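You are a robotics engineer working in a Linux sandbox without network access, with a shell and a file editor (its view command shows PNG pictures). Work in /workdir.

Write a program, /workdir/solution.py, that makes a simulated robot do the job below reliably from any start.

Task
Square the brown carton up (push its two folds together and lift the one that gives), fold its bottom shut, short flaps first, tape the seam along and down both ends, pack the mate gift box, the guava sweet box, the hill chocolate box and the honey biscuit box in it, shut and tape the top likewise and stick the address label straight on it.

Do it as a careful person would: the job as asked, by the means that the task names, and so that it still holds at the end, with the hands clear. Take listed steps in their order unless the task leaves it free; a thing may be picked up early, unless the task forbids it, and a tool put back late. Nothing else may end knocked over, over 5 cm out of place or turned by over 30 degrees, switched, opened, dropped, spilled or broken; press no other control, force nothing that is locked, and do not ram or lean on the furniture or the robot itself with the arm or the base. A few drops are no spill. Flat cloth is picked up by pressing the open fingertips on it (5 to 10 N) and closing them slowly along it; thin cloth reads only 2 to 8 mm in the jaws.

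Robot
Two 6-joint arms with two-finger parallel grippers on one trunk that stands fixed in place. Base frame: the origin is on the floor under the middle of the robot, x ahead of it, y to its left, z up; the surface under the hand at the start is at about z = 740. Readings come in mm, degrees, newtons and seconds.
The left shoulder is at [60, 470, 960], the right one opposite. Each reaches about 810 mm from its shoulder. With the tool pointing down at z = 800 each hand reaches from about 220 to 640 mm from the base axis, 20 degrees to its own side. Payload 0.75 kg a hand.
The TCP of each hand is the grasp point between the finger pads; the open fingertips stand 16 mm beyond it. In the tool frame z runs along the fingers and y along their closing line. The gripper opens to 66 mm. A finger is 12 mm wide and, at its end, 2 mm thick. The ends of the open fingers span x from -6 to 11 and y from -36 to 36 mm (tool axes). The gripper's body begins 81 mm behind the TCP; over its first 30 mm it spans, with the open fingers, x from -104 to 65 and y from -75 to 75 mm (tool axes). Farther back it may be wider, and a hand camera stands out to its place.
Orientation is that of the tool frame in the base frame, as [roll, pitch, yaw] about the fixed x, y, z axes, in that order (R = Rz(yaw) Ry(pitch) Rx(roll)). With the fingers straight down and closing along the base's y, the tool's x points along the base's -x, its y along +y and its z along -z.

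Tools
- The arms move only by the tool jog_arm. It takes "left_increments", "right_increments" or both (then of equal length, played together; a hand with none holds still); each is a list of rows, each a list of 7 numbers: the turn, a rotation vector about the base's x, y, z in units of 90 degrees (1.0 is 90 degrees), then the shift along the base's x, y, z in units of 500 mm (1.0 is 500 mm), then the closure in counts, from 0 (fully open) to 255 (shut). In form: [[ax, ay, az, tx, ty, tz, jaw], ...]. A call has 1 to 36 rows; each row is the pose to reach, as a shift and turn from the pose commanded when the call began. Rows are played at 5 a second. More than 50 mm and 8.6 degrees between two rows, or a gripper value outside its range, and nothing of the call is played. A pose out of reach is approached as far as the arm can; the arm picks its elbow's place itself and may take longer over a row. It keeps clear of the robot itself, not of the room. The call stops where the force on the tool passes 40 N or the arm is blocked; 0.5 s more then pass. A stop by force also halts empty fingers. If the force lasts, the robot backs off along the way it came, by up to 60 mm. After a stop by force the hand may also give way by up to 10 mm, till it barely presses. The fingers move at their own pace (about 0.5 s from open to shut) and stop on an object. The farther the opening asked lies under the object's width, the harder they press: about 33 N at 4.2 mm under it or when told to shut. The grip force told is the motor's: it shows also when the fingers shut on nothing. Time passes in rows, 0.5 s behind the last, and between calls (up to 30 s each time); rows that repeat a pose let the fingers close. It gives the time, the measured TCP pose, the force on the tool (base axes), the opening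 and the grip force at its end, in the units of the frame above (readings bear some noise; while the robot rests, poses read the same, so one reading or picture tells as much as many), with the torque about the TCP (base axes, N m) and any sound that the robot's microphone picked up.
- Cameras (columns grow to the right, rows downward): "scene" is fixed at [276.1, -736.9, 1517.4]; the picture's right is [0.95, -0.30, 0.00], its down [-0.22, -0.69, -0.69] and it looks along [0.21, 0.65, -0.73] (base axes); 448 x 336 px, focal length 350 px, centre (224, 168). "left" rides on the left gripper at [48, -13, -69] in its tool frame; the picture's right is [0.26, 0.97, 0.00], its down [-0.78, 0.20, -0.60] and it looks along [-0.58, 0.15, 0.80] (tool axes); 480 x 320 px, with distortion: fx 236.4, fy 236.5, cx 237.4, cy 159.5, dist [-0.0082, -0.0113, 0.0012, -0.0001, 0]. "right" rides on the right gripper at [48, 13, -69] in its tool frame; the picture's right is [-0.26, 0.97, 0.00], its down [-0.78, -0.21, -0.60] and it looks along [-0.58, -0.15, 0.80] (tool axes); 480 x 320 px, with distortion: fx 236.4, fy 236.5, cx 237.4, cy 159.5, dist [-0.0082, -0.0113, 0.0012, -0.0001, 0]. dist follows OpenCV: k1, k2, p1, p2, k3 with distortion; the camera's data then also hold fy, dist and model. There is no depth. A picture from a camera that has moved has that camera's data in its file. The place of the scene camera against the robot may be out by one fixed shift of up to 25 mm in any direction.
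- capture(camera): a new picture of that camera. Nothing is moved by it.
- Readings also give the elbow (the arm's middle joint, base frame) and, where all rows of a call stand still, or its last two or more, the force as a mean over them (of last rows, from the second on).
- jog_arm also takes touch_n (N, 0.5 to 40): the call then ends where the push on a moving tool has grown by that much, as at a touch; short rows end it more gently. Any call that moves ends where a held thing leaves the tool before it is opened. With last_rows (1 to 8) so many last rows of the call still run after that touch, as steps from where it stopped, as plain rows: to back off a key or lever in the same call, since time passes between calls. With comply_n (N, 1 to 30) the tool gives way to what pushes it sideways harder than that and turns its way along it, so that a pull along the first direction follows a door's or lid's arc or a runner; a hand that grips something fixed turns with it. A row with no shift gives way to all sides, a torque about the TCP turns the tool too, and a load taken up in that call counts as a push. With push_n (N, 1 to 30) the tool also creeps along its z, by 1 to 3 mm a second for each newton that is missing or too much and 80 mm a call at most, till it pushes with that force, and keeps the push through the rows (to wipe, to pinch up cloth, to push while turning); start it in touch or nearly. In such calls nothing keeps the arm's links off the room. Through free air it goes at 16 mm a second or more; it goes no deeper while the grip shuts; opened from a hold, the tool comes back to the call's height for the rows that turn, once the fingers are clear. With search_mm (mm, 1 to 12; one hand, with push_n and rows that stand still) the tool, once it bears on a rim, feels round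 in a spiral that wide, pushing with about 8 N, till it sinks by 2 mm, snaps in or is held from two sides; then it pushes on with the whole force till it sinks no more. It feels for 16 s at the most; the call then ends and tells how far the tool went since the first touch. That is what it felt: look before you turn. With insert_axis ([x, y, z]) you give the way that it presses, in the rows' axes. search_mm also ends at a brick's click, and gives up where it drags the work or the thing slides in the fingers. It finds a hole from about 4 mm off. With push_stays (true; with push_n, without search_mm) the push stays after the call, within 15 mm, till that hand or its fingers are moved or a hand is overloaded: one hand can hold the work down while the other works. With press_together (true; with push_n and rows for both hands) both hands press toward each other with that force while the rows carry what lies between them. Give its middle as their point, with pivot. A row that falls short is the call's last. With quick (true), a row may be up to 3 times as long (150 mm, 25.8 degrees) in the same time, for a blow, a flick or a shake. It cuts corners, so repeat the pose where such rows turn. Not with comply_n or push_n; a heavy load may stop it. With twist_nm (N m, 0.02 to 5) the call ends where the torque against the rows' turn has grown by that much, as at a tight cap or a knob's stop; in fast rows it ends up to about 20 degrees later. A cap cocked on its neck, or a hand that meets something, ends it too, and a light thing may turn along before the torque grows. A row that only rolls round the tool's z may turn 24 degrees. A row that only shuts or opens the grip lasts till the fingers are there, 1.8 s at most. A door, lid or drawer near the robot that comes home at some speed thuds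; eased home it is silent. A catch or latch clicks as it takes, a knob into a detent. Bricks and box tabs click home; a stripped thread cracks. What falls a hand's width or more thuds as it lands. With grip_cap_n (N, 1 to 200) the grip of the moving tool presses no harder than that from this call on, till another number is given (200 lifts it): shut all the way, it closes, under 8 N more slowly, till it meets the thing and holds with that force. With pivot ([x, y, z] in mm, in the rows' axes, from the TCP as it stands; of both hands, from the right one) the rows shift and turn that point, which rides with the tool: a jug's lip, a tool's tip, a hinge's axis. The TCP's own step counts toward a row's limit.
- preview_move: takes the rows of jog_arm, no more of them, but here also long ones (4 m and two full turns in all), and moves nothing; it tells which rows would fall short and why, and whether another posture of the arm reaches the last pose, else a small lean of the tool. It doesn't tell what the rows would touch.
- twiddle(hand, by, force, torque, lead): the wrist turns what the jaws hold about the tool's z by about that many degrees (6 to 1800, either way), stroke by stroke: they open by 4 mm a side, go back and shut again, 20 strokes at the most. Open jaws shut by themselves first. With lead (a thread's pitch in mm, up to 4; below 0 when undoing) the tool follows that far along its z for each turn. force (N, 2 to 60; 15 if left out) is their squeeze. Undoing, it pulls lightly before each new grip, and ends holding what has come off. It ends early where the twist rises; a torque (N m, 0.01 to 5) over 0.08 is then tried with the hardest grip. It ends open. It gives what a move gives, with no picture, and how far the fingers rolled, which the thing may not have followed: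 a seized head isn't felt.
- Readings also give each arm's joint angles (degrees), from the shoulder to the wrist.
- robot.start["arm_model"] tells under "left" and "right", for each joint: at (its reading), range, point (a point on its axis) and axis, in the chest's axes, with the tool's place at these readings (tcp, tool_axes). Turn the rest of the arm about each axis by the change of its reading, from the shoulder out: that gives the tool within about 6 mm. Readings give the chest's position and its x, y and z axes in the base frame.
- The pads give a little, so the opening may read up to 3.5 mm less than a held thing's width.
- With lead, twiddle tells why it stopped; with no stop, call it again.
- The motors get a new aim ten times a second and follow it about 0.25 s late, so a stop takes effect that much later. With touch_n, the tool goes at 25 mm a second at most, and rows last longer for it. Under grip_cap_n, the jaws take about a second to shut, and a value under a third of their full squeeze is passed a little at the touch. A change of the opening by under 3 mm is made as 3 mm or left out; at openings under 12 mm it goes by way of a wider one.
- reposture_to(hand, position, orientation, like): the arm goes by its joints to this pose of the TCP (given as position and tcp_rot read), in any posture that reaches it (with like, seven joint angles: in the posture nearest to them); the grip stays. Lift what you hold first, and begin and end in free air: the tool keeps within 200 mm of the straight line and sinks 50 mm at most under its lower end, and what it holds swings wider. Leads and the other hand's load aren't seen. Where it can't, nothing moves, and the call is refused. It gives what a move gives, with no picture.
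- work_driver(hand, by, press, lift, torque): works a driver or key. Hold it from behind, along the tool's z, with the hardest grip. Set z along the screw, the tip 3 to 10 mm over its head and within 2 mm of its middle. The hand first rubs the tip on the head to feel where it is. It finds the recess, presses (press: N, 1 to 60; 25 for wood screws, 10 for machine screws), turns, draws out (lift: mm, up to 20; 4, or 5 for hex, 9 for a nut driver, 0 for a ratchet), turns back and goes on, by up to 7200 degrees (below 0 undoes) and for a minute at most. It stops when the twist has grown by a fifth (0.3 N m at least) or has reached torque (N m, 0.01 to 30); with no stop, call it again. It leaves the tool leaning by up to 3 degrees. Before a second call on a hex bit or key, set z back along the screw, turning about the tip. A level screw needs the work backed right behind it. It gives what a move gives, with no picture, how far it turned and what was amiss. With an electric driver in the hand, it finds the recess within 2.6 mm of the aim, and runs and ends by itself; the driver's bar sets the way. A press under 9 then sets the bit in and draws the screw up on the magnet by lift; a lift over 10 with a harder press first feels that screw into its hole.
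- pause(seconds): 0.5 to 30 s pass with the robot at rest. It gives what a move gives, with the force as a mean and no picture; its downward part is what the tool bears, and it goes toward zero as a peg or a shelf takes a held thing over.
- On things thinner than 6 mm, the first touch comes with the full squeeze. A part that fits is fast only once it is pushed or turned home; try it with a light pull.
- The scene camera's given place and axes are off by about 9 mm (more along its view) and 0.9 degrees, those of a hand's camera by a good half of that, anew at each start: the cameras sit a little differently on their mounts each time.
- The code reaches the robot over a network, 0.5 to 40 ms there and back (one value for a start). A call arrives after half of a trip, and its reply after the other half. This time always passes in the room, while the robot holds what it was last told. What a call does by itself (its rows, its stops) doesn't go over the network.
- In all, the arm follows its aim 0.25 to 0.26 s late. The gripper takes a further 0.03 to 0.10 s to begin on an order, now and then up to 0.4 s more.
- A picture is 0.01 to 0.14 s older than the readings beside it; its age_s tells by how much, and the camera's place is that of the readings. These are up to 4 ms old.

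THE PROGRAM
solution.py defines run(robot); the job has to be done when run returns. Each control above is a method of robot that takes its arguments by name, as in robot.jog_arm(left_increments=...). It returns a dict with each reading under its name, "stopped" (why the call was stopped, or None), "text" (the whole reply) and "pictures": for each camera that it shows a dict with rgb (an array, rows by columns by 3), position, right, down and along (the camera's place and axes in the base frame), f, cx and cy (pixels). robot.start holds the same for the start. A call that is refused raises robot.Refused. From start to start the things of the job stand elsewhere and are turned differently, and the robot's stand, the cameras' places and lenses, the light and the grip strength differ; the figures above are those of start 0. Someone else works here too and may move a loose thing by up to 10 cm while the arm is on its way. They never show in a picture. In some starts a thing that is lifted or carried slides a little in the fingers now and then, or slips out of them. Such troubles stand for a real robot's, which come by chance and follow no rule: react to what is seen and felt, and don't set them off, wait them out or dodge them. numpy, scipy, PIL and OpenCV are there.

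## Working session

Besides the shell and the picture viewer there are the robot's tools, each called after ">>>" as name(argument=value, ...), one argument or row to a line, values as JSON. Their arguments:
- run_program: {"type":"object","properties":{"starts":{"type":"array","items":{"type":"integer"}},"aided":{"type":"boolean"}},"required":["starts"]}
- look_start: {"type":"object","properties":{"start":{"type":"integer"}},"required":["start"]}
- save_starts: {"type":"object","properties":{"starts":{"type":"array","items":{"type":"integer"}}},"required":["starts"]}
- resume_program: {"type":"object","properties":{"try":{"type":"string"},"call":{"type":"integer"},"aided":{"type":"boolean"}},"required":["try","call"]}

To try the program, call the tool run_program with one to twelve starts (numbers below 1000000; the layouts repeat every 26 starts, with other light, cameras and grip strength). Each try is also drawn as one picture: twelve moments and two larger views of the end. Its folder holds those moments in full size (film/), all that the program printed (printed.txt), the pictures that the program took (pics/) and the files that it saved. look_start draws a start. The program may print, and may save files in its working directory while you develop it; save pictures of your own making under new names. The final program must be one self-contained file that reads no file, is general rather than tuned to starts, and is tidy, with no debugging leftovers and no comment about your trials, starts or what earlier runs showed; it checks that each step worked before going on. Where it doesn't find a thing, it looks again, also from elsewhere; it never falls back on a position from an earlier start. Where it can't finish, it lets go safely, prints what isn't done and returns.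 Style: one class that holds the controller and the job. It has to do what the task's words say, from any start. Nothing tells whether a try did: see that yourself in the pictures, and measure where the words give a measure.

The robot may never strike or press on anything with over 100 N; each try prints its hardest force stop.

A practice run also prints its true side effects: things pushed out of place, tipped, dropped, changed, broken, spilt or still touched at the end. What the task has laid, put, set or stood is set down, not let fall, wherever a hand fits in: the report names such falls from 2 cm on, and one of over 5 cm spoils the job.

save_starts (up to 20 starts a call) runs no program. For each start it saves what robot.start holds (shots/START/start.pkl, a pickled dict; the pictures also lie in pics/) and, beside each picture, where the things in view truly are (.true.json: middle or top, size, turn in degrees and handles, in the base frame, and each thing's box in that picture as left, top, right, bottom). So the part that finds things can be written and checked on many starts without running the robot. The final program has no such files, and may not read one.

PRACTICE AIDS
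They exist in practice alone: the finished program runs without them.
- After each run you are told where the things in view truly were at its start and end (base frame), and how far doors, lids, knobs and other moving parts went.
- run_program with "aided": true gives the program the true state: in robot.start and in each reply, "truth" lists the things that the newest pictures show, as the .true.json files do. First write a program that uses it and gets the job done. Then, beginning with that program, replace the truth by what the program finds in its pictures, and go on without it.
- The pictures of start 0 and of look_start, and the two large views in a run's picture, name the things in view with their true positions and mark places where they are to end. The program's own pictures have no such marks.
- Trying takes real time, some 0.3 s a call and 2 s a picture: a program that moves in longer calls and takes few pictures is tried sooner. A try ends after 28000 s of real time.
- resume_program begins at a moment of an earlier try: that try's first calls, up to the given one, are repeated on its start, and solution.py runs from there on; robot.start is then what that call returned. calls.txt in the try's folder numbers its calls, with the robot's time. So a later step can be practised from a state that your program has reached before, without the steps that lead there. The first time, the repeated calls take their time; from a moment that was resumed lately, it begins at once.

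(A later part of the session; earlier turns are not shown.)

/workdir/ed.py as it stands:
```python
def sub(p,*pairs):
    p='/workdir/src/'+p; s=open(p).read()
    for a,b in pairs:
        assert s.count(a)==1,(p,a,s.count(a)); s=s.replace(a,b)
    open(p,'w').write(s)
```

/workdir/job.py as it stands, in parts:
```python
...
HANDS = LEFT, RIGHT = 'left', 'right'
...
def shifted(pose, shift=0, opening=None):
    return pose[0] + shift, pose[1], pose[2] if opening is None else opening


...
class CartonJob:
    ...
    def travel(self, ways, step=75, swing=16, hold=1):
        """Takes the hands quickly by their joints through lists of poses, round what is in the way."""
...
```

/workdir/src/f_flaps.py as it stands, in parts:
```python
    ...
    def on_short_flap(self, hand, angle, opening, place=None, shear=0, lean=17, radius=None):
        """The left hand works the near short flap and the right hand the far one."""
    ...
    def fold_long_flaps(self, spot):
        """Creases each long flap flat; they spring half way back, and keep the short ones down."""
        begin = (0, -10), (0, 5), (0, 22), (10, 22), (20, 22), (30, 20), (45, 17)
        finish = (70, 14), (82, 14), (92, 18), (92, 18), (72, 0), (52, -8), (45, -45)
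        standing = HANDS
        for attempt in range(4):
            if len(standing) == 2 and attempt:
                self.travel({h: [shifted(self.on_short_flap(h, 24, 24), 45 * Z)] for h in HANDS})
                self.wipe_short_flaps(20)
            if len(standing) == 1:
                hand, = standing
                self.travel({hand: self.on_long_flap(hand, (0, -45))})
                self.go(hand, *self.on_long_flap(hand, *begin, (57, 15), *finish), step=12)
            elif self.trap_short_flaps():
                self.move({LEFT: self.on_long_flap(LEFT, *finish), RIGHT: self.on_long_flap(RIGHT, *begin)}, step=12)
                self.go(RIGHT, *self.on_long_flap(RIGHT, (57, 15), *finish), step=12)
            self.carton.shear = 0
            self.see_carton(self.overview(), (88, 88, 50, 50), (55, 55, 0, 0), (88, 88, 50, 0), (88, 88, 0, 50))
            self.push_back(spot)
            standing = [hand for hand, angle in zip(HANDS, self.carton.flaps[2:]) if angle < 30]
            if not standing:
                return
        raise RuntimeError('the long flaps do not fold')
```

```bash
cd /workdir && PYTHONPATH=. python3 - <<'E'
from ed import sub
sub('f_flaps.py',("self.travel({h: [shifted(self.on_short_flap(h, 24, 24), 45 * Z)] for h in HANDS})","self.travel({h: [shifted(self.on_short_flap(h, 30, 24, lean=24), 32 * Z)] for h in HANDS})"))
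E
sh build.sh; for s in 0 5 14; do RETRY="10,-30,8" python3 mock.py $s 2>&1 | tail -12; done
```

```text
start 0
    [(315, 300, 90, True), (315, 165, 90, True), (405, 210, 90, True), (497, 194, -89, True)]
    flat [381. -15. -90.] 2
   tape:1656>lay_tape:1629>start_tape:1576>roll:1571 right reach -1 [ 577. -177. 1126.] [ 21.  33.  38.  27.  80. -43.]
   tape:1656>lay_tape:1629>start_tape:1580>roll:1571 right reach 0 [ 583. -179. 1102.] [ 20.  34.  40.  29.  79. -45.]
   tape:1656>lay_tape:1630>roll_along:1593>roll:1571 right reach -2 [ 542. -151. 1140.] [ 23.  32.  36.  31.  85. -36.]
   fold_long_flaps:1385>wipe_short_flaps:1338>follow:460 right reach 0 [ 471. -137.  871.] [ 26.  59.  40.  39. 103. -37.]
   t 604 calls 312 pics 67 findthi 9+1; makeroo 30+1; squareup 41+2; standup 19+1; foldfla 14+0; foldfla 92+3; tapebot 80+2; turnove 39+1; packbox 61+2; foldfla 13+0; foldfla 93+3; tapetop 78+2; stickon 35+0
   move gun [ 340. -480.  -10.    1.] [ 380. -520.   30.    1.]
   tape:1655>take_gun:1500>move_gun:1454 right reach 0 [ 231. -478.  767.] [  -3.    5.  158.    1.   17. -174.]
   tape:1655>take_gun:1500>move_gun:1456 right reach 0 [ 231. -478.  767.] [  -3.    5.  158.    1.   17. -174.]
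   tape:1655>take_gun:1500>move_gun:1465 right reach -5 [ 240. -488.  771.] [  -6.    4.  157.    1.   18. -179.]
   tape:1655>take_gun:1500>move_gun:1465 right jump -295 [  -6.    4.  157.    1.   18. -179.] [ -8.   5. 156.   1.  19. 177.]
   tape:1656>lay_tape:1629>start_tape:1576>roll:1571 right reach -1 [ 576. -177. 1125.] [ 21.  33.  38.  27.  80. -44.]
   tape:1656>lay_tape:1630>roll_along:1593>roll:1571 right reach -2 [ 542. -152. 1140.] [ 23.  32.  37.  31.  85. -36.]
   move gun [ 380. -520.   30.    1.] [ 340. -480.  -10.    1.]
   fold_long_flaps:1385>wipe_short_flaps:1338>follow:460 right reach -1 [ 475. -139.  857.] [ 25.  61.  39.  38. 103. -38.]
   move gun [ 340. -480.  -10.    1.] [ 380. -520.   30.    1.]
   move gun [ 380. -520.   30.    1.] [ 340. -480.  -10.    1.]
   t 653 calls 344 pics 72 findthi 9+1; makeroo 20+0; squareup 62+4; standup 19+1; foldfla 14+0; foldfla 92+3; tapebot 97+6; turnove 39+1; packbox 64+1; foldfla 13+0; foldfla 93+3; tapetop 97+5; stickon 35+1
start 14
    [(435, 315, 90, True), (330, 180, 90, True), (345, 315, 90, True), (505, 211, 21, True)]
    flat [395.  -5. -90.] 0
   move gun [ 360. -560.  -13.    1.] [ 360. -600.   12.    1.]
   tape:1656>lay_tape:1629>start_tape:1576>roll:1571 right reach -2 [ 577. -177. 1127.] [ 21.  33.  37.  27.  80. -43.]
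   tape:1656>lay_tape:1629>start_tape:1580>roll:1571 right reach 0 [ 582. -179. 1103.] [ 20.  34.  39.  29.  79. -45.]
   tape:1656>lay_tape:1630>roll_along:1593>roll:1571 right reach -3 [ 542. -151. 1141.] [ 23.  33.  35.  31.  86. -36.]
   move gun [ 360. -600.   12.    1.] [ 360. -560.  -13.    1.]
   fold_long_flaps:1385>wipe_short_flaps:1338>follow:460 right reach 0 [ 471. -137.  872.] [ 26.  60.  39.  39. 104. -37.]
   move gun [ 360. -560.  -13.    1.] [ 360. -600.   12.    1.]
   move gun [ 360. -600.   12.    1.] [ 360. -560.  -13.    1.]
   t 642 calls 338 pics 69 findthi 9+1; makeroo 32+1; squareup 41+2; standup 19+1; foldfla 14+0; foldfla 92+3; tapebot 97+4; turnove 39+1; packbox 60+2; foldfla 13+0; foldfla 93+3; tapetop 96+4; stickon 35+1
```

```bash
cd /workdir && cp job.py job_102.py && rm -rf src_102 && cp -r src src_102
```

```text
(no output)
```

>>> run_program(
  starts=[27,30,39,40,41,47,48,49,50,51,38,42],
  aided=true,
)

```text
start 27: the program ran to its end; ended at 658 s after 385 calls; force stops 1, the hardest at 40 N; side effects: none; picture: runs/102_start27/film.png
truly, at the start (base frame, mm): mate gift box middle [477.0, 21.0, 760.0], turned -14.0 degrees; brown carton inside top [284.0, -176.0, 828.0], turned -99.0 degrees; guava sweet box middle [274.0, 159.0, 757.0], turned 28.0 degrees; hill chocolate box middle [513.0, 188.0, 753.0], turned 13.0 degrees; honey biscuit box middle [391.0, 173.0, 760.0], turned -62.0 degrees; address label middle [603.0, 21.0, 815.0], turned -103.0 degrees; brown carton left wall middle [334.0, -148.0, 749.0], turned to 2.0 degrees (shut 90.0, open 0.0); brown carton left bottom flap middle [245.0, -134.0, 749.0], turned to 0.0 degrees (shut 90.0, open 0.0); brown carton front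 bottom flap middle [236.0, -169.0, 742.0], turned to 0.0 degrees (shut 90.0, open 0.0); brown carton left top flap middle [423.0, -162.0, 749.0], turned to 0.0 degrees (shut 90.0, open 0.0); brown carton front top flap middle [421.0, -197.0, 742.0], turned to 0.0 degrees (shut 90.0, open 0.0); brown carton back wall middle [303.0, -351.0, 752.0], turned to 178.0 degrees (shut 90.0, open 0.0); brown carton back bottom flap middle [210.0, -336.0, 752.0], turned to 0.0 degrees (shut 90.0, open 0.0); green perch middle [365.0, 870.0, 761.0], turned 0.0 degrees; brown carton back top flap middle [396.0, -365.0, 752.0], turned to 0.0 degrees (shut 90.0, open 0.0); green perch middle [365.0, 940.0, 761.0], turned 0.0 degrees
truly, at the end (base frame, mm): brown carton middle [421.0, -5.0, 792.0], turned -22.0 degrees; address label middle [411.0, -42.0, 845.0], turned -112.0 degrees; brown carton back top flap middle [378.0, -128.0, 843.0], turned to 89.9 degrees (shut 90.0, open 0.0); brown carton back wall middle [361.0, -168.0, 792.0], turned to 92.2 degrees (shut 90.0, open 0.0); brown carton front top flap middle [405.0, -45.0, 843.0], turned to 90.0 degrees (shut 90.0, open 0.0); brown carton left top flap middle [319.0, -56.0, 839.0], turned to 89.7 degrees (shut 90.0, open 0.0); brown carton right top flap middle [464.0, -118.0, 839.0], turned to 89.7 degrees (shut 90.0, open 0.0); brown carton left wall middle [278.0, -41.0, 792.0], turned to 87.8 degrees (shut 90.0, open 0.0); brown carton right wall middle [504.0, -133.0, 792.0], turned to 87.8 degrees (shut 90.0, open 0.0)
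truly, parts that move: brown carton left wall turns from 90 (shut) to 0 (open) degrees: 2 at the start, 2 to 135 on the way, 87.8 at the end; brown carton left bottom flap turns from 90 (shut) to 0 (open) degrees: 0 at the start, -0.3 to 105 on the way, 89.7 at the end; brown carton front bottom flap turns from 90 (shut) to 0 (open) degrees: 0 at the start, -4 to 90.3 on the way, 90 at the end; brown carton left top flap turns from 90 (shut) to 0 (open) degrees: 0 at the start, 0 to 100.7 on the way, 89.7 at the end; brown carton front top flap turns from 90 (shut) to 0 (open) degrees: 0 at the start, 0 to 90.3 on the way, 90 at the end; brown carton back wall turns from 90 (shut) to 0 (open) degrees: 178 at the start, 45 to 178 on the way, 92.2 at the end; brown carton back bottom flap turns from 90 (shut) to 0 (open) degrees: 0 at the start, -3.3 to 90.3 on the way, 90 at the end; brown carton back top flap turns from 90 (shut) to 0 (open) degrees: 0 at the start, -0.7 to 90.3 on the way, 89.9 at the end
== step 0 find the things: call 0, sim 0, wall 0
== step 1 make room: call 15, sim 11, wall 53
== step 2 square the carton up: call 43, sim 55, wall 177
== step 3 stand it up: call 85, sim 114, wall 356
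== step 4 fold the short bottom flaps: call 96, sim 136, wall 424
== step 5 fold the long bottom flaps: call 109, sim 152, wall 485
== step 6 tape the bottom: call 120, sim 179, wall 593
== step 7 turn it over: call 214, sim 372, wall 1295
== step 8 pack the boxes: call 246, sim 413, wall 1472
== step 9 fold the short top flaps: call 290, sim 482, wall 1668
== step 10 fold the long top flaps: call 303, sim 498, wall 1737
== step 11 tape the top: call 314, sim 525, wall 1854
== step 12 stick the label on: call 359, sim 617, wall 2269
== end: call 385, sim 658, wall 2469 {'jog_arm': 2335, 'capture': 78, 'reposture_to': 22}

start 30: the program ran to its end; ended at 599 s after 371 calls; force stops 0; side effects: none; picture: runs/102_start30/film.png
truly, at the start (base frame, mm): brown carton middle [335.0, -196.0, 742.0], turned -101.0 degrees; mate gift box middle [294.0, 30.0, 760.0], turned 0.0 degrees; brown carton inside top [292.0, -187.0, 828.0], turned -101.0 degrees; guava sweet box middle [277.0, 142.0, 757.0], turned -92.0 degrees; hill chocolate box middle [454.0, 35.0, 753.0], turned 64.0 degrees; honey biscuit box middle [406.0, 173.0, 760.0], turned -2.0 degrees; address label middle [565.0, 43.0, 815.0], turned -102.0 degrees; brown carton back top flap middle [394.0, -381.0, 752.0], turned to 0.0 degrees (shut 90.0, open 0.0); brown carton front top flap middle [428.0, -214.0, 742.0], turned to 0.0 degrees (shut 90.0, open 0.0); brown carton back wall middle [302.0, -362.0, 752.0], turned to 178.0 degrees (shut 90.0, open 0.0); leaflet middle [649.0, -264.0, 873.0], turned -92.0 degrees; brown carton left top flap middle [431.0, -179.0, 749.0], turned to 0.0 degrees (shut 90.0, open 0.0); brown carton left wall middle [342.0, -161.0, 749.0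], turned to 2.0 degrees (shut 90.0, open 0.0); brown carton back bottom flap middle [210.0, -344.0, 752.0], turned to 0.0 degrees (shut 90.0, open 0.0); brown carton front bottom flap middle [243.0, -177.0, 742.0], turned to 0.0 degrees (shut 90.0, open 0.0); brown carton left bottom flap middle [254.0, -143.0, 749.0], turned to 0.0 degrees (shut 90.0, open 0.0)
truly, at the end (base frame, mm): brown carton middle [434.0, -18.0, 792.0], turned -27.0 degrees; address label middle [420.0, -52.0, 845.0], turned -116.0 degrees; brown carton back top flap middle [379.0, -136.0, 845.0], turned to 88.6 degrees (shut 90.0, open 0.0); brown carton back wall middle [359.0, -175.0, 793.0], turned to 92.1 degrees (shut 90.0, open 0.0); brown carton right top flap middle [466.0, -134.0, 840.0], turned to 89.9 degrees (shut 90.0, open 0.0); brown carton left top flap middle [328.0, -59.0, 840.0], turned to 89.9 degrees (shut 90.0, open 0.0); brown carton front top flap middle [414.0, -56.0, 843.0], turned to 90.2 degrees (shut 90.0, open 0.0); brown carton left wall middle [288.0, -41.0, 793.0], turned to 87.9 degrees (shut 90.0, open 0.0); brown carton right wall middle [505.0, -152.0, 793.0], turned to 87.9 degrees (shut 90.0, open 0.0); leaflet middle [659.0, -263.0, 873.0], turned -94.0 degrees
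truly, parts that move: brown carton back top flap turns from 90 (shut) to 0 (open) degrees: 0 at the start, -1.5 to 88.6 on the way, 88.6 at the end; brown carton front top flap turns from 90 (shut) to 0 (open) degrees: 0 at the start, -0.1 to 90.3 on the way, 90.2 at the end; brown carton back wall turns from 90 (shut) to 0 (open) degrees: 178 at the start, 45 to 178 on the way, 92.1 at the end; brown carton left top flap turns from 90 (shut) to 0 (open) degrees: 0 at the start, -1 to 101.4 on the way, 89.9 at the end; brown carton left wall turns from 90 (shut) to 0 (open) degrees: 2 at the start, 2 to 135 on the way, 87.9 at the end; brown carton back bottom flap turns from 90 (shut) to 0 (open) degrees: 0 at the start, -3.7 to 89.7 on the way, 89.7 at the end; brown carton front bottom flap turns from 90 (shut) to 0 (open) degrees: 0 at the start, -3.2 to 90.3 on the way, 89.8 at the end; brown carton left bottom flap turns from 90 (shut) to 0 (open) degrees: 0 at the start, -0.5 to 102.9 on the way, 89.7 at the end
== step 0 find the things: call 0, sim 0, wall 0
== step 1 make room: call 15, sim 10, wall 47
== step 2 square the carton up: call 54, sim 66, wall 209
== step 3 stand it up: call 108, sim 140, wall 431
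== step 4 fold the short bottom flaps: call 119, sim 161, wall 501
== step 5 fold the long bottom flaps: call 132, sim 177, wall 568
== step 6 tape the bottom: call 142, sim 203, wall 670
== step 7 turn it over: call 196, sim 309, wall 1019
== step 8 pack the boxes: call 228, sim 350, wall 1206
== step 9 fold the short top flaps: call 278, sim 425, wall 1426
== step 10 fold the long top flaps: call 291, sim 442, wall 1496
== step 11 tape the top: call 302, sim 469, wall 1614
== step 12 stick the label on: call 345, sim 559, wall 1984
== end: call 371, sim 598, wall 2155 {'jog_arm': 2030, 'capture': 75, 'reposture_to': 16}

start 39: the program ran to its end; ended at 530 s after 328 calls; force stops 0; side effects: none; picture: runs/102_start39/film.png
truly, at the start (base frame, mm): brown carton middle [417.0, -67.0, 742.0], turned -90.0 degrees; mate gift box middle [360.0, 134.0, 760.0], turned 50.0 degrees; brown carton inside top [372.0, -67.0, 828.0], turned -90.0 degrees; hill chocolate box middle [490.0, 172.0, 753.0], turned -16.0 degrees; honey biscuit box middle [434.0, 314.0, 760.0], turned -30.0 degrees; address label middle [613.0, 115.0, 815.0], turned -76.0 degrees; brown carton left bottom flap middle [327.0, -31.0, 749.0], turned to 0.0 degrees (shut 90.0, open 0.0); brown carton front bottom flap middle [323.0, -66.0, 742.0], turned to 0.0 degrees (shut 90.0, open 0.0); brown carton left wall middle [417.0, -32.0, 749.0], turned to 2.0 degrees (shut 90.0, open 0.0); brown carton back bottom flap middle [322.0, -236.0, 752.0], turned to 0.0 degrees (shut 90.0, open 0.0); brown carton back wall middle [416.0, -237.0, 752.0], turned to 178.0 degrees (shut 90.0, open 0.0); brown carton left top flap middle [507.0, -32.0, 749.0], turned to 0.0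 degrees (shut 90.0, open 0.0); brown carton front top flap middle [510.0, -67.0, 742.0], turned to 0.0 degrees (shut 90.0, open 0.0); brown carton right bottom flap middle [325.0, -271.0, 745.0], turned to -0.0 degrees (shut 90.0, open 0.0); brown carton right wall middle [415.0, -272.0, 745.0], turned to 2.0 degrees (shut 90.0, open 0.0); brown carton back top flap middle [509.0, -237.0, 752.0], turned to 0.0 degrees (shut 90.0, open 0.0)
truly, at the end (base frame, mm): brown carton middle [423.0, -12.0, 792.0], turned -20.0 degrees; address label middle [414.0, -49.0, 845.0], turned -109.0 degrees; brown carton back top flap middle [385.0, -137.0, 843.0], turned to 90.2 degrees (shut 90.0, open 0.0); brown carton back wall middle [370.0, -178.0, 792.0], turned to 92.2 degrees (shut 90.0, open 0.0); brown carton front top flap middle [408.0, -53.0, 843.0], turned to 90.2 degrees (shut 90.0, open 0.0); brown carton right top flap middle [470.0, -123.0, 839.0], turned to 89.9 degrees (shut 90.0, open 0.0); brown carton left top flap middle [323.0, -67.0, 839.0], turned to 89.9 degrees (shut 90.0, open 0.0); red tape gun middle [461.0, -450.0, 769.0], turned 36.0 degrees; brown carton left wall middle [282.0, -54.0, 792.0], turned to 87.8 degrees (shut 90.0, open 0.0); brown carton right wall middle [511.0, -136.0, 792.0], turned to 87.8 degrees (shut 90.0, open 0.0)
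truly, parts that move: brown carton left bottom flap turns from 90 (shut) to 0 (open) degrees: 0 at the start, 0 to 98.6 on the way, 89.7 at the end; brown carton front bottom flap turns from 90 (shut) to 0 (open) degrees: 0 at the start, -3 to 90.3 on the way, 90 at the end; brown carton left wall turns from 90 (shut) to 0 (open) degrees: 2 at the start, 2 to 135 on the way, 87.8 at the end; brown carton back bottom flap turns from 90 (shut) to 0 (open) degrees: 0 at the start, -3.2 to 90.3 on the way, 90 at the end; brown carton back wall turns from 90 (shut) to 0 (open) degrees: 178 at the start, 45 to 178 on the way, 92.2 at the end; brown carton left top flap turns from 90 (shut) to 0 (open) degrees: 0 at the start, -0.5 to 101 on the way, 89.9 at the end; brown carton front top flap turns from 90 (shut) to 0 (open) degrees: 0 at the start, 0 to 90.3 on the way, 90.2 at the end; brown carton right bottom flap turns from 90 (shut) to 0 (open) degrees: -0 at the start, -0 to 105 on the way, 89.7 at the end
== step 0 find the things: call 0, sim 0, wall 0
== step 1 make room: call 15, sim 10, wall 41
== step 2 square the carton up: call 31, sim 34, wall 109
== step 3 stand it up: call 64, sim 80, wall 260
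== step 4 fold the short bottom flaps: call 75, sim 102, wall 322
== step 5 fold the long bottom flaps: call 88, sim 118, wall 379
== step 6 tape the bottom: call 98, sim 143, wall 467
== step 7 turn it over: call 143, sim 237, wall 814
== step 8 pack the boxes: call 175, sim 276, wall 965
== step 9 fold the short top flaps: call 234, sim 359, wall 1202
== step 10 fold the long top flaps: call 247, sim 375, wall 1270
== step 11 tape the top: call 258, sim 402, wall 1384
== step 12 stick the label on: call 302, sim 490, wall 1722
== end: call 328, sim 530, wall 1876 {'jog_arm': 1771, 'capture': 67, 'reposture_to': 14}

start 40: the program ran to its end; ended at 585 s after 356 calls; force stops 0; side effects: none; picture: runs/102_start40/film.png
truly, at the start (base frame, mm): mate gift box middle [337.0, 62.0, 760.0], turned -10.0 degrees; brown carton inside top [404.0, -139.0, 828.0], turned -115.0 degrees; guava sweet box middle [323.0, 180.0, 757.0], turned 4.0 degrees; hill chocolate box middle [464.0, 93.0, 753.0], turned -25.0 degrees; honey biscuit box middle [505.0, 211.0, 760.0], turned 21.0 degrees; address label middle [621.0, 104.0, 815.0], turned -74.0 degrees; brown carton left bottom flap middle [377.0, -88.0, 749.0], turned to 0.0 degrees (shut 90.0, open 0.0); brown carton front bottom flap middle [359.0, -119.0, 742.0], turned to 0.0 degrees (shut 90.0, open 0.0); brown carton left wall middle [459.0, -126.0, 749.0], turned to 2.0 degrees (shut 90.0, open 0.0); brown carton back bottom flap middle [288.0, -273.0, 752.0], turned to 0.0 degrees (shut 90.0, open 0.0); brown carton back wall middle [373.0, -312.0, 752.0], turned to 178.0 degrees (shut 90.0, open 0.0); brown carton left top flap middle [540.0, -164.0, 749.0], turned to 0.0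 degrees (shut 90.0, open 0.0); brown carton front top flap middle [529.0, -197.0, 742.0], turned to 0.0 degrees (shut 90.0, open 0.0); brown carton back top flap middle [458.0, -351.0, 752.0], turned to 0.0 degrees (shut 90.0, open 0.0); green perch middle [415.0, 920.0, 761.0], turned 0.0 degrees; green perch middle [415.0, 990.0, 761.0], turned 0.0 degrees
truly, at the end (base frame, mm): brown carton middle [416.0, -8.0, 794.0], turned -24.0 degrees; address label middle [403.0, -43.0, 846.0], turned -113.0 degrees; brown carton back top flap middle [368.0, -129.0, 843.0], turned to 90.2 degrees (shut 90.0, open 0.0); brown carton back wall middle [350.0, -168.0, 792.0], turned to 92.2 degrees (shut 90.0, open 0.0); brown carton right top flap middle [454.0, -122.0, 840.0], turned to 89.9 degrees (shut 90.0, open 0.0); brown carton front top flap middle [398.0, -47.0, 844.0], turned to 90.2 degrees (shut 90.0, open 0.0); brown carton left top flap middle [312.0, -54.0, 840.0], turned to 89.9 degrees (shut 90.0, open 0.0); brown carton left wall middle [272.0, -38.0, 793.0], turned to 87.8 degrees (shut 90.0, open 0.0); brown carton right wall middle [494.0, -138.0, 793.0], turned to 87.8 degrees (shut 90.0, open 0.0); red tape gun middle [482.0, -509.0, 769.0], turned 20.0 degrees
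truly, parts that move: brown carton left bottom flap turns from 90 (shut) to 0 (open) degrees: 0 at the start, 0 to 100.2 on the way, 89.7 at the end; brown carton front bottom flap turns from 90 (shut) to 0 (open) degrees: 0 at the start, -5.2 to 90.3 on the way, 89.8 at the end; brown carton left wall turns from 90 (shut) to 0 (open) degrees: 2 at the start, 2 to 135 on the way, 87.8 at the end; brown carton back bottom flap turns from 90 (shut) to 0 (open) degrees: 0 at the start, -4.9 to 89.6 on the way, 89.6 at the end; brown carton back wall turns from 90 (shut) to 0 (open) degrees: 178 at the start, 45 to 178 on the way, 92.2 at the end; brown carton left top flap turns from 90 (shut) to 0 (open) degrees: 0 at the start, -0.5 to 101.6 on the way, 89.9 at the end; brown carton front top flap turns from 90 (shut) to 0 (open) degrees: 0 at the start, 0 to 90.3 on the way, 90.2 at the end; brown carton back top flap turns from 90 (shut) to 0 (open) degrees: 0 at the start, -1.2 to 90.3 on the way, 90.2 at the end
== step 0 find the things: call 0, sim 0, wall 0
== step 1 make room: call 15, sim 12, wall 44
== step 2 square the carton up: call 45, sim 56, wall 158
== step 3 stand it up: call 101, sim 135, wall 382
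== step 4 fold the short bottom flaps: call 111, sim 157, wall 448
== step 5 fold the long bottom flaps: call 124, sim 174, wall 514
== step 6 tape the bottom: call 135, sim 200, wall 603
== step 7 turn it over: call 179, sim 294, wall 905
== step 8 pack the boxes: call 211, sim 334, wall 1071
== step 9 fold the short top flaps: call 264, sim 411, wall 1278
== step 10 fold the long top flaps: call 277, sim 427, wall 1339
== step 11 tape the top: call 288, sim 454, wall 1441
== step 12 stick the label on: call 332, sim 545, wall 1777
== end: call 356, sim 585, wall 1932 {'jog_arm': 1817, 'capture': 70, 'reposture_to': 15}

start 41: the program ran to its end; ended at 552 s after 337 calls; force stops 0; side effects: none; picture: runs/102_start41/film.png
truly, at the start (base frame, mm): brown carton middle [417.0, -163.0, 742.0], turned -95.0 degrees; mate gift box middle [382.0, 14.0, 760.0], turned -8.0 degrees; brown carton inside top [373.0, -159.0, 828.0], turned -95.0 degrees; guava sweet box middle [551.0, 219.0, 757.0], turned -10.0 degrees; hill chocolate box middle [514.0, 15.0, 753.0], turned 5.0 degrees; honey biscuit box middle [433.0, 121.0, 760.0], turned -19.0 degrees; address label middle [630.0, 72.0, 815.0], turned -95.0 degrees; brown carton left bottom flap middle [330.0, -120.0, 749.0], turned to 0.0 degrees (shut 90.0, open 0.0); brown carton front bottom flap middle [324.0, -155.0, 742.0], turned to 0.0 degrees (shut 90.0, open 0.0); brown carton left wall middle [420.0, -128.0, 749.0], turned to 2.0 degrees (shut 90.0, open 0.0); brown carton back bottom flap middle [310.0, -324.0, 752.0], turned to 0.0 degrees (shut 90.0, open 0.0); brown carton left top flap middle [510.0, -135.0, 749.0], turned to 0.0 degrees (shut 90.0, open 0.0); brown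 carton back wall middle [403.0, -332.0, 752.0], turned to 178.0 degrees (shut 90.0, open 0.0); brown carton front top flap middle [511.0, -170.0, 742.0], turned to 0.0 degrees (shut 90.0, open 0.0); brown carton back top flap middle [497.0, -340.0, 752.0], turned to 0.0 degrees (shut 90.0, open 0.0)
truly, at the end (base frame, mm): brown carton middle [420.0, -10.0, 792.0], turned -21.0 degrees; address label middle [404.0, -51.0, 845.0], turned -110.0 degrees; brown carton back top flap middle [380.0, -134.0, 843.0], turned to 90.2 degrees (shut 90.0, open 0.0); brown carton back wall middle [365.0, -175.0, 792.0], turned to 92.2 degrees (shut 90.0, open 0.0); brown carton front top flap middle [405.0, -50.0, 843.0], turned to 90.2 degrees (shut 90.0, open 0.0); brown carton left top flap middle [319.0, -63.0, 839.0], turned to 89.9 degrees (shut 90.0, open 0.0); brown carton right top flap middle [466.0, -122.0, 839.0], turned to 89.9 degrees (shut 90.0, open 0.0); brown carton left wall middle [278.0, -49.0, 792.0], turned to 87.8 degrees (shut 90.0, open 0.0); brown carton right wall middle [507.0, -135.0, 792.0], turned to 87.8 degrees (shut 90.0, open 0.0)
truly, parts that move: brown carton left bottom flap turns from 90 (shut) to 0 (open) degrees: 0 at the start, -0.8 to 103.9 on the way, 89.7 at the end; brown carton front bottom flap turns from 90 (shut) to 0 (open) degrees: 0 at the start, -4 to 90.3 on the way, 90 at the end; brown carton left wall turns from 90 (shut) to 0 (open) degrees: 2 at the start, 2 to 135 on the way, 87.8 at the end; brown carton back bottom flap turns from 90 (shut) to 0 (open) degrees: 0 at the start, -4.2 to 90.3 on the way, 90 at the end; brown carton left top flap turns from 90 (shut) to 0 (open) degrees: 0 at the start, -1.9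 to 101.1 on the way, 89.9 at the end; brown carton back wall turns from 90 (shut) to 0 (open) degrees: 178 at the start, 45 to 178 on the way, 92.2 at the end; brown carton front top flap turns from 90 (shut) to 0 (open) degrees: 0 at the start, -0.4 to 90.3 on the way, 90.2 at the end; brown carton back top flap turns from 90 (shut) to 0 (open) degrees: 0 at the start, -1.8 to 90.3 on the way, 90.2 at the end
== step 0 find the things: call 0, sim 0, wall 0
== step 1 make room: call 15, sim 10, wall 49
== step 2 square the carton up: call 46, sim 56, wall 184
== step 3 stand it up: call 83, sim 105, wall 338
== step 4 fold the short bottom flaps: call 94, sim 126, wall 400
== step 5 fold the long bottom flaps: call 107, sim 142, wall 458
== step 6 tape the bottom: call 117, sim 167, wall 562
== step 7 turn it over: call 162, sim 264, wall 925
== step 8 pack the boxes: call 194, sim 304, wall 1088
== step 9 fold the short top flaps: call 245, sim 379, wall 1313
== step 10 fold the long top flaps: call 258, sim 394, wall 1384
== step 11 tape the top: call 268, sim 420, wall 1491
== step 12 stick the label on: call 313, sim 513, wall 1867
== end: call 337, sim 552, wall 2039 {'jog_arm': 1930, 'capture': 64, 'reposture_to': 16}

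start 47: the program ran to its end; ended at 653 s after 388 calls; force stops 0; side effects: none; picture: runs/102_start47/film.png
truly, at the start (base frame, mm): brown carton middle [349.0, -123.0, 742.0], turned -89.0 degrees; mate gift box middle [322.0, 70.0, 760.0], turned -12.0 degrees; brown carton inside top [304.0, -123.0, 828.0], turned -89.0 degrees; guava sweet box middle [327.0, 191.0, 757.0], turned 104.0 degrees; hill chocolate box middle [450.0, 109.0, 753.0], turned -105.0 degrees; honey biscuit box middle [475.0, 276.0, 760.0], turned -139.0 degrees; address label middle [623.0, 36.0, 815.0], turned -91.0 degrees; brown carton back wall middle [351.0, -293.0, 752.0], turned to 178.0 degrees (shut 90.0, open 0.0); brown carton left wall middle [348.0, -88.0, 749.0], turned to 2.0 degrees (shut 90.0, open 0.0); brown carton front top flap middle [443.0, -121.0, 742.0], turned to 0.0 degrees (shut 90.0, open 0.0); brown carton back top flap middle [445.0, -291.0, 752.0], turned to 0.0 degrees (shut 90.0, open 0.0); brown carton left top flap middle [438.0, -86.0, 749.0], turned to 0.0 degrees (shut 90.0, open 0.0); brown carton front bottom flap middle [255.0, -124.0, 742.0], turned to 0.0 degrees (shut 90.0, open 0.0); brown carton back bottom flap middle [258.0, -294.0, 752.0], turned to 0.0 degrees (shut 90.0, open 0.0); brown carton right wall middle [352.0, -328.0, 745.0], turned to 2.0 degrees (shut 90.0, open 0.0); brown carton left bottom flap middle [258.0, -89.0, 749.0], turned to 0.0 degrees (shut 90.0, open 0.0)
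truly, at the end (base frame, mm): brown carton middle [411.0, -15.0, 792.0], turned -23.0 degrees; address label middle [401.0, -47.0, 845.0], turned -115.0 degrees; brown carton back top flap middle [366.0, -137.0, 843.0], turned to 90.1 degrees (shut 90.0, open 0.0); brown carton back wall middle [349.0, -177.0, 792.0], turned to 92.2 degrees (shut 90.0, open 0.0); brown carton front top flap middle [395.0, -54.0, 843.0], turned to 90.2 degrees (shut 90.0, open 0.0); brown carton right top flap middle [452.0, -128.0, 839.0], turned to 90.0 degrees (shut 90.0, open 0.0); brown carton left top flap middle [308.0, -63.0, 839.0], turned to 90.0 degrees (shut 90.0, open 0.0); brown carton left wall middle [268.0, -48.0, 792.0], turned to 87.8 degrees (shut 90.0, open 0.0); brown carton right wall middle [492.0, -143.0, 792.0], turned to 87.8 degrees (shut 90.0, open 0.0); red tape gun middle [497.0, -483.0, 769.0], turned 21.0 degrees
truly, parts that move: brown carton back wall turns from 90 (shut) to 0 (open) degrees: 178 at the start, 45 to 178 on the way, 92.2 at the end; brown carton left wall turns from 90 (shut) to 0 (open) degrees: 2 at the start, 2 to 135 on the way, 87.8 at the end; brown carton front top flap turns from 90 (shut) to 0 (open) degrees: 0 at the start, -0.4 to 90.3 on the way, 90.2 at the end; brown carton back top flap turns from 90 (shut) to 0 (open) degrees: 0 at the start, -0.9 to 90.3 on the way, 90.1 at the end; brown carton left top flap turns from 90 (shut) to 0 (open) degrees: 0 at the start, 0 to 101.9 on the way, 90 at the end; brown carton front bottom flap turns from 90 (shut) to 0 (open) degrees: 0 at the start, -3 to 90.3 on the way, 90 at the end; brown carton back bottom flap turns from 90 (shut) to 0 (open) degrees: 0 at the start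, -3 to 90.2 on the way, 90 at the end; brown carton right wall turns from 90 (shut) to 0 (open) degrees: 2 at the start, 2 to 135 on the way, 87.8 at the end
== step 0 find the things: call 0, sim 0, wall 0
== step 1 make room: call 15, sim 10, wall 44
== step 2 square the carton up: call 44, sim 51, wall 151
== step 3 stand it up: call 87, sim 110, wall 322
== step 4 fold the short bottom flaps: call 99, sim 132, wall 388
== step 5 fold the long bottom flaps: call 112, sim 148, wall 447
== step 6 tape the bottom: call 122, sim 174, wall 538
== step 7 turn it over: call 169, sim 271, wall 869
== step 8 pack the boxes: call 201, sim 312, wall 1023
== step 9 fold the short top flaps: call 252, sim 389, wall 1240
== step 10 fold the long top flaps: call 265, sim 405, wall 1305
== step 11 tape the top: call 276, sim 432, wall 1419
== step 12 stick the label on: call 362, sim 614, wall 2145
== end: call 388, sim 653, wall 2297 {'jog_arm': 2172, 'capture': 82, 'reposture_to': 12}

start 48: the program ran to its end; ended at 558 s after 344 calls; force stops 0; side effects: none; picture: runs/102_start48/film.png
truly, at the start (base frame, mm): brown carton middle [324.0, -202.0, 742.0], turned -82.0 degrees; mate gift box middle [280.0, 26.0, 760.0], turned -13.0 degrees; brown carton inside top [280.0, -208.0, 828.0], turned -82.0 degrees; guava sweet box middle [253.0, 120.0, 757.0], turned -9.0 degrees; hill chocolate box middle [419.0, 57.0, 753.0], turned -17.0 degrees; honey biscuit box middle [412.0, 209.0, 760.0], turned -40.0 degrees; address label middle [551.0, 63.0, 815.0], turned -118.0 degrees; brown carton left wall middle [319.0, -167.0, 749.0], turned to 2.0 degrees (shut 90.0, open 0.0); brown carton left top flap middle [408.0, -155.0, 749.0], turned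 to 0.0 degrees (shut 90.0, open 0.0); brown carton front top flap middle [417.0, -189.0, 742.0], turned to 0.0 degrees (shut 90.0, open 0.0); brown carton left bottom flap middle [230.0, -180.0, 749.0], turned to 0.0 degrees (shut 90.0, open 0.0); brown carton front bottom flap middle [231.0, -215.0, 742.0], turned to 0.0 degrees (shut 90.0, open 0.0); brown carton back wall middle [348.0, -370.0, 752.0], turned to 178.0 degrees (shut 90.0, open 0.0); brown carton back top flap middle [441.0, -357.0, 752.0], turned to 0.0 degrees (shut 90.0, open 0.0); brown carton back bottom flap middle [255.0, -384.0, 752.0], turned to 0.0 degrees (shut 90.0, open 0.0); label feeder middle [574.0, 51.0, 777.0], turned -118.0 degrees
truly, at the end (base frame, mm): brown carton middle [401.0, -4.0, 792.0], turned -19.0 degrees; address label middle [393.0, -40.0, 845.0], turned -109.0 degrees; brown carton back top flap middle [363.0, -129.0, 843.0], turned to 90.1 degrees (shut 90.0, open 0.0); brown carton back wall middle [349.0, -170.0, 792.0], turned to 92.2 degrees (shut 90.0, open 0.0); brown carton front top flap middle [386.0, -45.0, 843.0], turned to 90.2 degrees (shut 90.0, open 0.0); brown carton right top flap middle [449.0, -115.0, 839.0], turned to 90.0 degrees (shut 90.0, open 0.0); brown carton left top flap middle [301.0, -60.0, 839.0], turned to 90.0 degrees (shut 90.0, open 0.0); brown carton left wall middle [260.0, -47.0, 792.0], turned to 87.8 degrees (shut 90.0, open 0.0); brown carton right wall middle [490.0, -128.0, 792.0], turned to 87.8 degrees (shut 90.0, open 0.0); red tape gun middle [445.0, -546.0, 769.0], turned 20.0 degrees
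truly, parts that move: brown carton left wall turns from 90 (shut) to 0 (open) degrees: 2 at the start, 2 to 135 on the way, 87.8 at the end; brown carton left top flap turns from 90 (shut) to 0 (open) degrees: 0 at the start, 0 to 101 on the way, 90 at the end; brown carton front top flap turns from 90 (shut) to 0 (open) degrees: 0 at the start, -0.6 to 90.3 on the way, 90.2 at the end; brown carton left bottom flap turns from 90 (shut) to 0 (open) degrees: 0 at the start, 0 to 100.4 on the way, 89.7 at the end; brown carton front bottom flap turns from 90 (shut) to 0 (open) degrees: 0 at the start, -7.6 to 90.3 on the way, 90 at the end; brown carton back wall turns from 90 (shut) to 0 (open) degrees: 178 at the start, 45 to 178 on the way, 92.2 at the end; brown carton back top flap turns from 90 (shut) to 0 (open) degrees: 0 at the start, -14.6 to 90.2 on the way, 90.1 at the end; brown carton back bottom flap turns from 90 (shut) to 0 (open) degrees: 0 at the start, -6.8 to 90.3 on the way, 90 at the end
== step 0 find the things: call 0, sim 0, wall 0
== step 1 make room: call 15, sim 11, wall 43
== step 2 square the carton up: call 56, sim 67, wall 185
== step 3 stand it up: call 88, sim 113, wall 322
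== step 4 fold the short bottom flaps: call 100, sim 134, wall 392
== step 5 fold the long bottom flaps: call 113, sim 150, wall 450
== step 6 tape the bottom: call 124, sim 177, wall 546
== step 7 turn it over: call 170, sim 272, wall 871
== step 8 pack the boxes: call 202, sim 313, wall 1039
== step 9 fold the short top flaps: call 251, sim 386, wall 1243
== step 10 fold the long top flaps: call 264, sim 401, wall 1309
== step 11 tape the top: call 275, sim 428, wall 1417
== step 12 stick the label on: call 318, sim 518, wall 1773
== end: call 344, sim 558, wall 1940 {'jog_arm': 1831, 'capture': 69, 'reposture_to': 15}

start 49: the program ran to its end; ended at 526 s after 318 calls; force stops 0; side effects: none; picture: runs/102_start49/film.png
truly, at the start (base frame, mm): mate gift box middle [299.0, 113.0, 760.0], turned 177.0 degrees; brown carton inside top [242.0, -75.0, 828.0], turned -85.0 degrees; guava sweet box middle [255.0, 266.0, 757.0], turned 22.0 degrees; hill chocolate box middle [423.0, 95.0, 753.0], turned -1.0 degrees; honey biscuit box middle [455.0, 224.0, 760.0], turned -26.0 degrees; address label middle [614.0, 117.0, 815.0], turned -106.0 degrees; brown carton left wall middle [283.0, -36.0, 749.0], turned to 2.0 degrees (shut 90.0, open 0.0); brown carton front top flap middle [380.0, -63.0, 742.0], turned to 0.0 degrees (shut 90.0, open 0.0); brown carton left top flap middle [373.0, -29.0, 749.0], turned to 0.0 degrees (shut 90.0, open 0.0); brown carton back wall middle [300.0, -240.0, 752.0], turned to 178.0 degrees (shut 90.0, open 0.0); brown carton back top flap middle [394.0, -233.0, 752.0], turned to 0.0 degrees (shut 90.0, open 0.0); brown carton left bottom flap middle [194.0, -44.0, 749.0], turned to 0.0 degrees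 (shut 90.0, open 0.0); brown carton back bottom flap middle [207.0, -248.0, 752.0], turned to 0.0 degrees (shut 90.0, open 0.0); label feeder middle [639.0, 110.0, 777.0], turned -106.0 degrees
truly, at the end (base frame, mm): brown carton middle [408.0, -9.0, 792.0], turned -22.0 degrees; address label middle [398.0, -41.0, 845.0], turned -113.0 degrees; brown carton back top flap middle [365.0, -132.0, 843.0], turned to 89.7 degrees (shut 90.0, open 0.0); brown carton back wall middle [348.0, -172.0, 792.0], turned to 92.2 degrees (shut 90.0, open 0.0); brown carton front top flap middle [392.0, -49.0, 843.0], turned to 90.1 degrees (shut 90.0, open 0.0); brown carton right top flap middle [451.0, -122.0, 839.0], turned to 89.8 degrees (shut 90.0, open 0.0); brown carton left top flap middle [306.0, -59.0, 839.0], turned to 89.8 degrees (shut 90.0, open 0.0); red tape gun middle [442.0, -526.0, 769.0], turned 4.0 degrees; brown carton left wall middle [266.0, -44.0, 792.0], turned to 87.8 degrees (shut 90.0, open 0.0); brown carton right wall middle [491.0, -137.0, 792.0], turned to 87.8 degrees (shut 90.0, open 0.0)
truly, parts that move: brown carton left wall turns from 90 (shut) to 0 (open) degrees: 2 at the start, 2 to 135 on the way, 87.8 at the end; brown carton front top flap turns from 90 (shut) to 0 (open) degrees: 0 at the start, 0 to 90.3 on the way, 90.1 at the end; brown carton left top flap turns from 90 (shut) to 0 (open) degrees: 0 at the start, -0.7 to 100.2 on the way, 89.8 at the end; brown carton back wall turns from 90 (shut) to 0 (open) degrees: 178 at the start, 45 to 178 on the way, 92.2 at the end; brown carton back top flap turns from 90 (shut) to 0 (open) degrees: 0 at the start, -0.9 to 89.8 on the way, 89.7 at the end; brown carton left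 bottom flap turns from 90 (shut) to 0 (open) degrees: 0 at the start, -0.4 to 105.4 on the way, 89.7 at the end; brown carton back bottom flap turns from 90 (shut) to 0 (open) degrees: 0 at the start, -2.9 to 90.2 on the way, 90 at the end; brown carton front bottom flap turns from 90 (shut) to 0 (open) degrees: 0 at the start, -3.3 to 90.3 on the way, 90.1 at the end
== step 0 find the things: call 0, sim 0, wall 0
== step 1 make room: call 15, sim 10, wall 41
== step 2 square the carton up: call 33, sim 39, wall 115
== step 3 stand it up: call 65, sim 86, wall 257
== step 4 fold the short bottom flaps: call 77, sim 107, wall 315
== step 5 fold the long bottom flaps: call 90, sim 125, wall 374
== step 6 tape the bottom: call 100, sim 150, wall 466
== step 7 turn it over: call 146, sim 245, wall 809
== step 8 pack the boxes: call 178, sim 285, wall 955
== step 9 fold the short top flaps: call 227, sim 355, wall 1154
== step 10 fold the long top flaps: call 240, sim 371, wall 1218
== step 11 tape the top: call 251, sim 398, wall 1333
== step 12 stick the label on: call 295, sim 488, wall 1691
== end: call 318, sim 526, wall 1826 {'jog_arm': 1718, 'capture': 67, 'reposture_to': 16}

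start 50: the program ran to its end; ended at 534 s after 317 calls; force stops 0; side effects: parcel gun is still touched; picture: runs/102_start50/film.png
truly, at the start (base frame, mm): brown carton middle [335.0, -102.0, 742.0], turned -87.0 degrees; mate gift box middle [271.0, 113.0, 760.0], turned 0.0 degrees; brown carton inside top [290.0, -104.0, 828.0], turned -87.0 degrees; guava sweet box middle [335.0, 355.0, 757.0], turned -62.0 degrees; hill chocolate box middle [397.0, 147.0, 753.0], turned -112.0 degrees; honey biscuit box middle [459.0, 270.0, 760.0], turned 76.0 degrees; address label middle [607.0, 130.0, 815.0], turned -91.0 degrees; brown carton left wall middle [333.0, -67.0, 749.0], turned to 2.0 degrees (shut 90.0, open 0.0); brown carton left bottom flap middle [243.0, -71.0, 749.0], turned to 0.0 degrees (shut 90.0, open 0.0); brown carton left top flap middle [423.0, -62.0, 749.0], turned to 0.0 degrees (shut 90.0, open 0.0); brown carton front bottom flap middle [241.0, -106.0, 742.0], turned to 0.0 degrees (shut 90.0, open 0.0); brown carton front top flap middle [429.0, -97.0, 742.0], turned to 0.0 degrees (shut 90.0, open 0.0); brown carton back wall middle [343.0, -271.0, 752.0], turned to 178.0 degrees (shut 90.0, open 0.0); brown carton back bottom flap middle [250.0, -276.0, 752.0], turned to 0.0 degrees (shut 90.0, open 0.0); brown carton back top flap middle [437.0, -267.0, 752.0], turned to 0.0 degrees (shut 90.0, open 0.0); leaflet middle [667.0, -212.0, 873.0], turned -102.0 degrees
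truly, at the end (base frame, mm): brown carton middle [409.0, -2.0, 792.0], turned -23.0 degrees; address label middle [607.0, 130.0, 815.0], turned -91.0 degrees; red tape gun middle [521.0, -446.0, 984.0], turned 68.0 degrees; brown carton left top flap middle [307.0, -52.0, 840.0], turned to 88.9 degrees (shut 90.0, open 0.0); brown carton front top flap middle [396.0, -34.0, 869.0], turned to 52.9 degrees (shut 90.0, open 0.0); brown carton back top flap middle [360.0, -136.0, 873.0], turned to 46.2 degrees (shut 90.0, open 0.0); brown carton left wall middle [266.0, -37.0, 792.0], turned to 87.7 degrees (shut 90.0, open 0.0); brown carton back wall middle [348.0, -165.0, 792.0], turned to 92.3 degrees (shut 90.0, open 0.0); brown carton right top flap middle [451.0, -115.0, 840.0], turned to 88.8 degrees (shut 90.0, open 0.0); leaflet middle [652.0, -142.0, 900.0], turned -109.0 degrees
truly, parts that move: brown carton left wall turns from 90 (shut) to 0 (open) degrees: 2 at the start, 2 to 135 on the way, 87.7 at the end; brown carton left bottom flap turns from 90 (shut) to 0 (open) degrees: 0 at the start, -0.6 to 105.3 on the way, 89.7 at the end; brown carton left top flap turns from 90 (shut) to 0 (open) degrees: 0 at the start, -1.4 to 101.3 on the way, 88.9 at the end; brown carton front bottom flap turns from 90 (shut) to 0 (open) degrees: 0 at the start, -4.4 to 90.3 on the way, 90 at the end; brown carton front top flap turns from 90 (shut) to 0 (open) degrees: 0 at the start, -0.4 to 90.3 on the way, 52.9 at the end; brown carton back wall turns from 90 (shut) to 0 (open) degrees: 178 at the start, 45 to 178 on the way, 92.3 at the end; brown carton back bottom flap turns from 90 (shut) to 0 (open) degrees: 0 at the start, -3.7 to 90.3 on the way,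 90 at the end; brown carton back top flap turns from 90 (shut) to 0 (open) degrees: 0 at the start, -1.5 to 71.4 on the way, 46.2 at the end
== step 0 find the things: call 0, sim 0, wall 0
== step 1 make room: call 15, sim 11, wall 44
== step 2 square the carton up: call 33, sim 40, wall 122
== step 3 stand it up: call 66, sim 87, wall 271
== step 4 fold the short bottom flaps: call 78, sim 108, wall 331
== step 5 fold the long bottom flaps: call 91, sim 125, wall 385
== step 6 tape the bottom: call 101, sim 151, wall 482
== step 7 turn it over: call 148, sim 249, wall 820
== step 8 pack the boxes: call 180, sim 290, wall 966
== step 9 fold the short top flaps: call 233, sim 364, wall 1188
== step 10 fold the long top flaps: call 246, sim 380, wall 1254
== step 11 tape the top: call 257, sim 407, wall 1368
FAILED at call 316 ^^^^^^^^^^
  File "/workdir/job.py", line 1656, in tape
    taped = self.lay_tape(tab) and self.tape_seen()
            ~~~~~~~~~~~~~^^^^^
  File "/workdir/job.py", line 1625, in lay_tape
    self.bring_gun(lambda: self.rolling(-168, 45, 74), self.along_seam)
    ~~~~~~~~~~~~~~^^^^^^^^^^^^^^^^^^^^^^^^^^^^^^^^^^^^^^^^^^^^^^^^^^^^^
  File "/workdir/job.py", line 1518, in bring_gun
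    if self.has_gun(self.travel({RIGHT: [pose()], LEFT: [left()]}, step=36, swing=9)):
                    ~~~~~~~~~~~^^^^^^^^^^^^^^^^^^^^^^^^^^^^^^^^^^^^^^^^^^^^^^^^^^^^^
  File "/workdir/job.py", line 532, in travel
    raise RuntimeError('an arm was stopped on its way')
RuntimeError: an arm was stopped on its way

start 51: the program ran to its end; ended at 570 s after 356 calls; force stops 0; side effects: none; picture: runs/102_start51/film.png
truly, at the start (base frame, mm): brown carton middle [339.0, -183.0, 742.0], turned -90.0 degrees; mate gift box middle [279.0, 32.0, 760.0], turned -12.0 degrees; brown carton inside top [294.0, -183.0, 828.0], turned -90.0 degrees; guava sweet box middle [409.0, 66.0, 757.0], turned 112.0 degrees; hill chocolate box middle [534.0, -31.0, 753.0], turned 22.0 degrees; honey biscuit box middle [425.0, 213.0, 760.0], turned 172.0 degrees; address label middle [538.0, 149.0, 815.0], turned -76.0 degrees; brown carton back top flap middle [434.0, -352.0, 752.0], turned to 0.0 degrees (shut 90.0, open 0.0); brown carton back wall middle [340.0, -353.0, 752.0], turned to 178.0 degrees (shut 90.0, open 0.0); brown carton front top flap middle [433.0, -182.0, 742.0], turned to 0.0 degrees (shut 90.0, open 0.0); brown carton right wall middle [340.0, -388.0, 745.0], turned to 2.0 degrees (shut 90.0, open 0.0); brown carton left top flap middle [429.0, -147.0, 749.0], turned to 0.0 degrees (shut 90.0, open 0.0); brown carton left wall middle [339.0, -148.0, 749.0], turned to 2.0 degrees (shut 90.0, open 0.0); brown carton back bottom flap middle [246.0, -354.0, 752.0], turned to 0.0 degrees (shut 90.0, open 0.0); brown carton right bottom flap middle [251.0, -389.0, 745.0], turned to -0.0 degrees (shut 90.0, open 0.0); label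 feeder middle [564.0, 155.0, 777.0], turned -76.0 degrees
truly, at the end (base frame, mm): brown carton middle [406.0, 2.0, 792.0], turned -20.0 degrees; address label middle [397.0, -34.0, 845.0], turned -111.0 degrees; brown carton back top flap middle [368.0, -123.0, 843.0], turned to 90.2 degrees (shut 90.0, open 0.0); brown carton back wall middle [354.0, -164.0, 792.0], turned to 92.2 degrees (shut 90.0, open 0.0); brown carton front top flap middle [392.0, -39.0, 843.0], turned to 90.2 degrees (shut 90.0, open 0.0); brown carton right top flap middle [454.0, -109.0, 839.0], turned to 90.0 degrees (shut 90.0, open 0.0); brown carton left top flap middle [306.0, -53.0, 839.0], turned to 90.0 degrees (shut 90.0, open 0.0); brown carton left wall middle [265.0, -40.0, 792.0], turned to 87.8 degrees (shut 90.0, open 0.0); brown carton right wall middle [495.0, -122.0, 792.0], turned to 87.8 degrees (shut 90.0, open 0.0); label feeder middle [564.0, 155.0, 777.0], turned -76.0 degrees
truly, parts that move: brown carton back top flap turns from 90 (shut) to 0 (open) degrees: 0 at the start, -0.9 to 90.2 on the way, 90.2 at the end; brown carton back wall turns from 90 (shut) to 0 (open) degrees: 178 at the start, 45 to 178 on the way, 92.2 at the end; brown carton front top flap turns from 90 (shut) to 0 (open) degrees: 0 at the start, -0.1 to 90.3 on the way, 90.2 at the end; brown carton right wall turns from 90 (shut) to 0 (open) degrees: 2 at the start, 2 to 135 on the way, 87.8 at the end; brown carton left top flap turns from 90 (shut) to 0 (open) degrees: 0 at the start, 0 to 102.2 on the way, 90 at the end; brown carton left wall turns from 90 (shut) to 0 (open) degrees: 2 at the start, 2 to 135 on the way, 87.8 at the end; brown carton back bottom flap turns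 from 90 (shut) to 0 (open) degrees: 0 at the start, -6.1 to 90.3 on the way, 90 at the end; brown carton right bottom flap turns from 90 (shut) to 0 (open) degrees: -0 at the start, -0 to 104.9 on the way, 89.7 at the end
== step 0 find the things: call 0, sim 0, wall 0
== step 1 make room: call 15, sim 10, wall 44
== step 2 square the carton up: call 57, sim 70, wall 203
== step 3 stand it up: call 98, sim 127, wall 366
== step 4 fold the short bottom flaps: call 108, sim 147, wall 425
== step 5 fold the long bottom flaps: call 121, sim 163, wall 486
== step 6 tape the bottom: call 132, sim 189, wall 581
== step 7 turn it over: call 177, sim 284, wall 902
== step 8 pack the boxes: call 209, sim 325, wall 1060
== step 9 fold the short top flaps: call 261, sim 398, wall 1265
== step 10 fold the long top flaps: call 274, sim 412, wall 1326
== step 11 tape the top: call 285, sim 439, wall 1434
== step 12 stick the label on: call 330, sim 531, wall 1787
== end: call 356, sim 570, wall 1943 {'jog_arm': 1832, 'capture': 65, 'reposture_to': 15}

start 38: the program ran to its end; ended at 552 s after 336 calls; force stops 1, the hardest at 40 N; side effects: parcel left is still touched; picture: runs/102_start38/film.png
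truly, at the start (base frame, mm): brown carton middle [496.0, -83.0, 742.0], turned -73.0 degrees; mate gift box middle [337.0, 122.0, 760.0], turned 16.0 degrees; brown carton inside top [453.0, -96.0, 828.0], turned -73.0 degrees; guava sweet box middle [299.0, 292.0, 757.0], turned 13.0 degrees; hill chocolate box middle [510.0, 159.0, 753.0], turned -25.0 degrees; honey biscuit box middle [495.0, 317.0, 760.0], turned 56.0 degrees; address label middle [655.0, 160.0, 815.0], turned -88.0 degrees; brown carton left bottom flap middle [399.0, -75.0, 749.0], turned to 0.0 degrees (shut 90.0, open 0.0); brown carton front bottom flap middle [406.0, -110.0, 742.0], turned to 0.0 degrees (shut 90.0, open 0.0); brown carton left wall middle [485.0, -50.0, 749.0], turned to 2.0 degrees (shut 90.0, open 0.0); brown carton back bottom flap middle [454.0, -273.0, 752.0], turned to 0.0 degrees (shut 90.0, open 0.0); label feeder middle [681.0, 161.0, 777.0], turned -88.0 degrees; brown carton left top flap middle [572.0, -24.0, 749.0], turned to 0.0 degrees (shut 90.0, open 0.0); brown carton back wall middle [544.0, -246.0, 752.0], turned to 178.0 degrees (shut 90.0, open 0.0)
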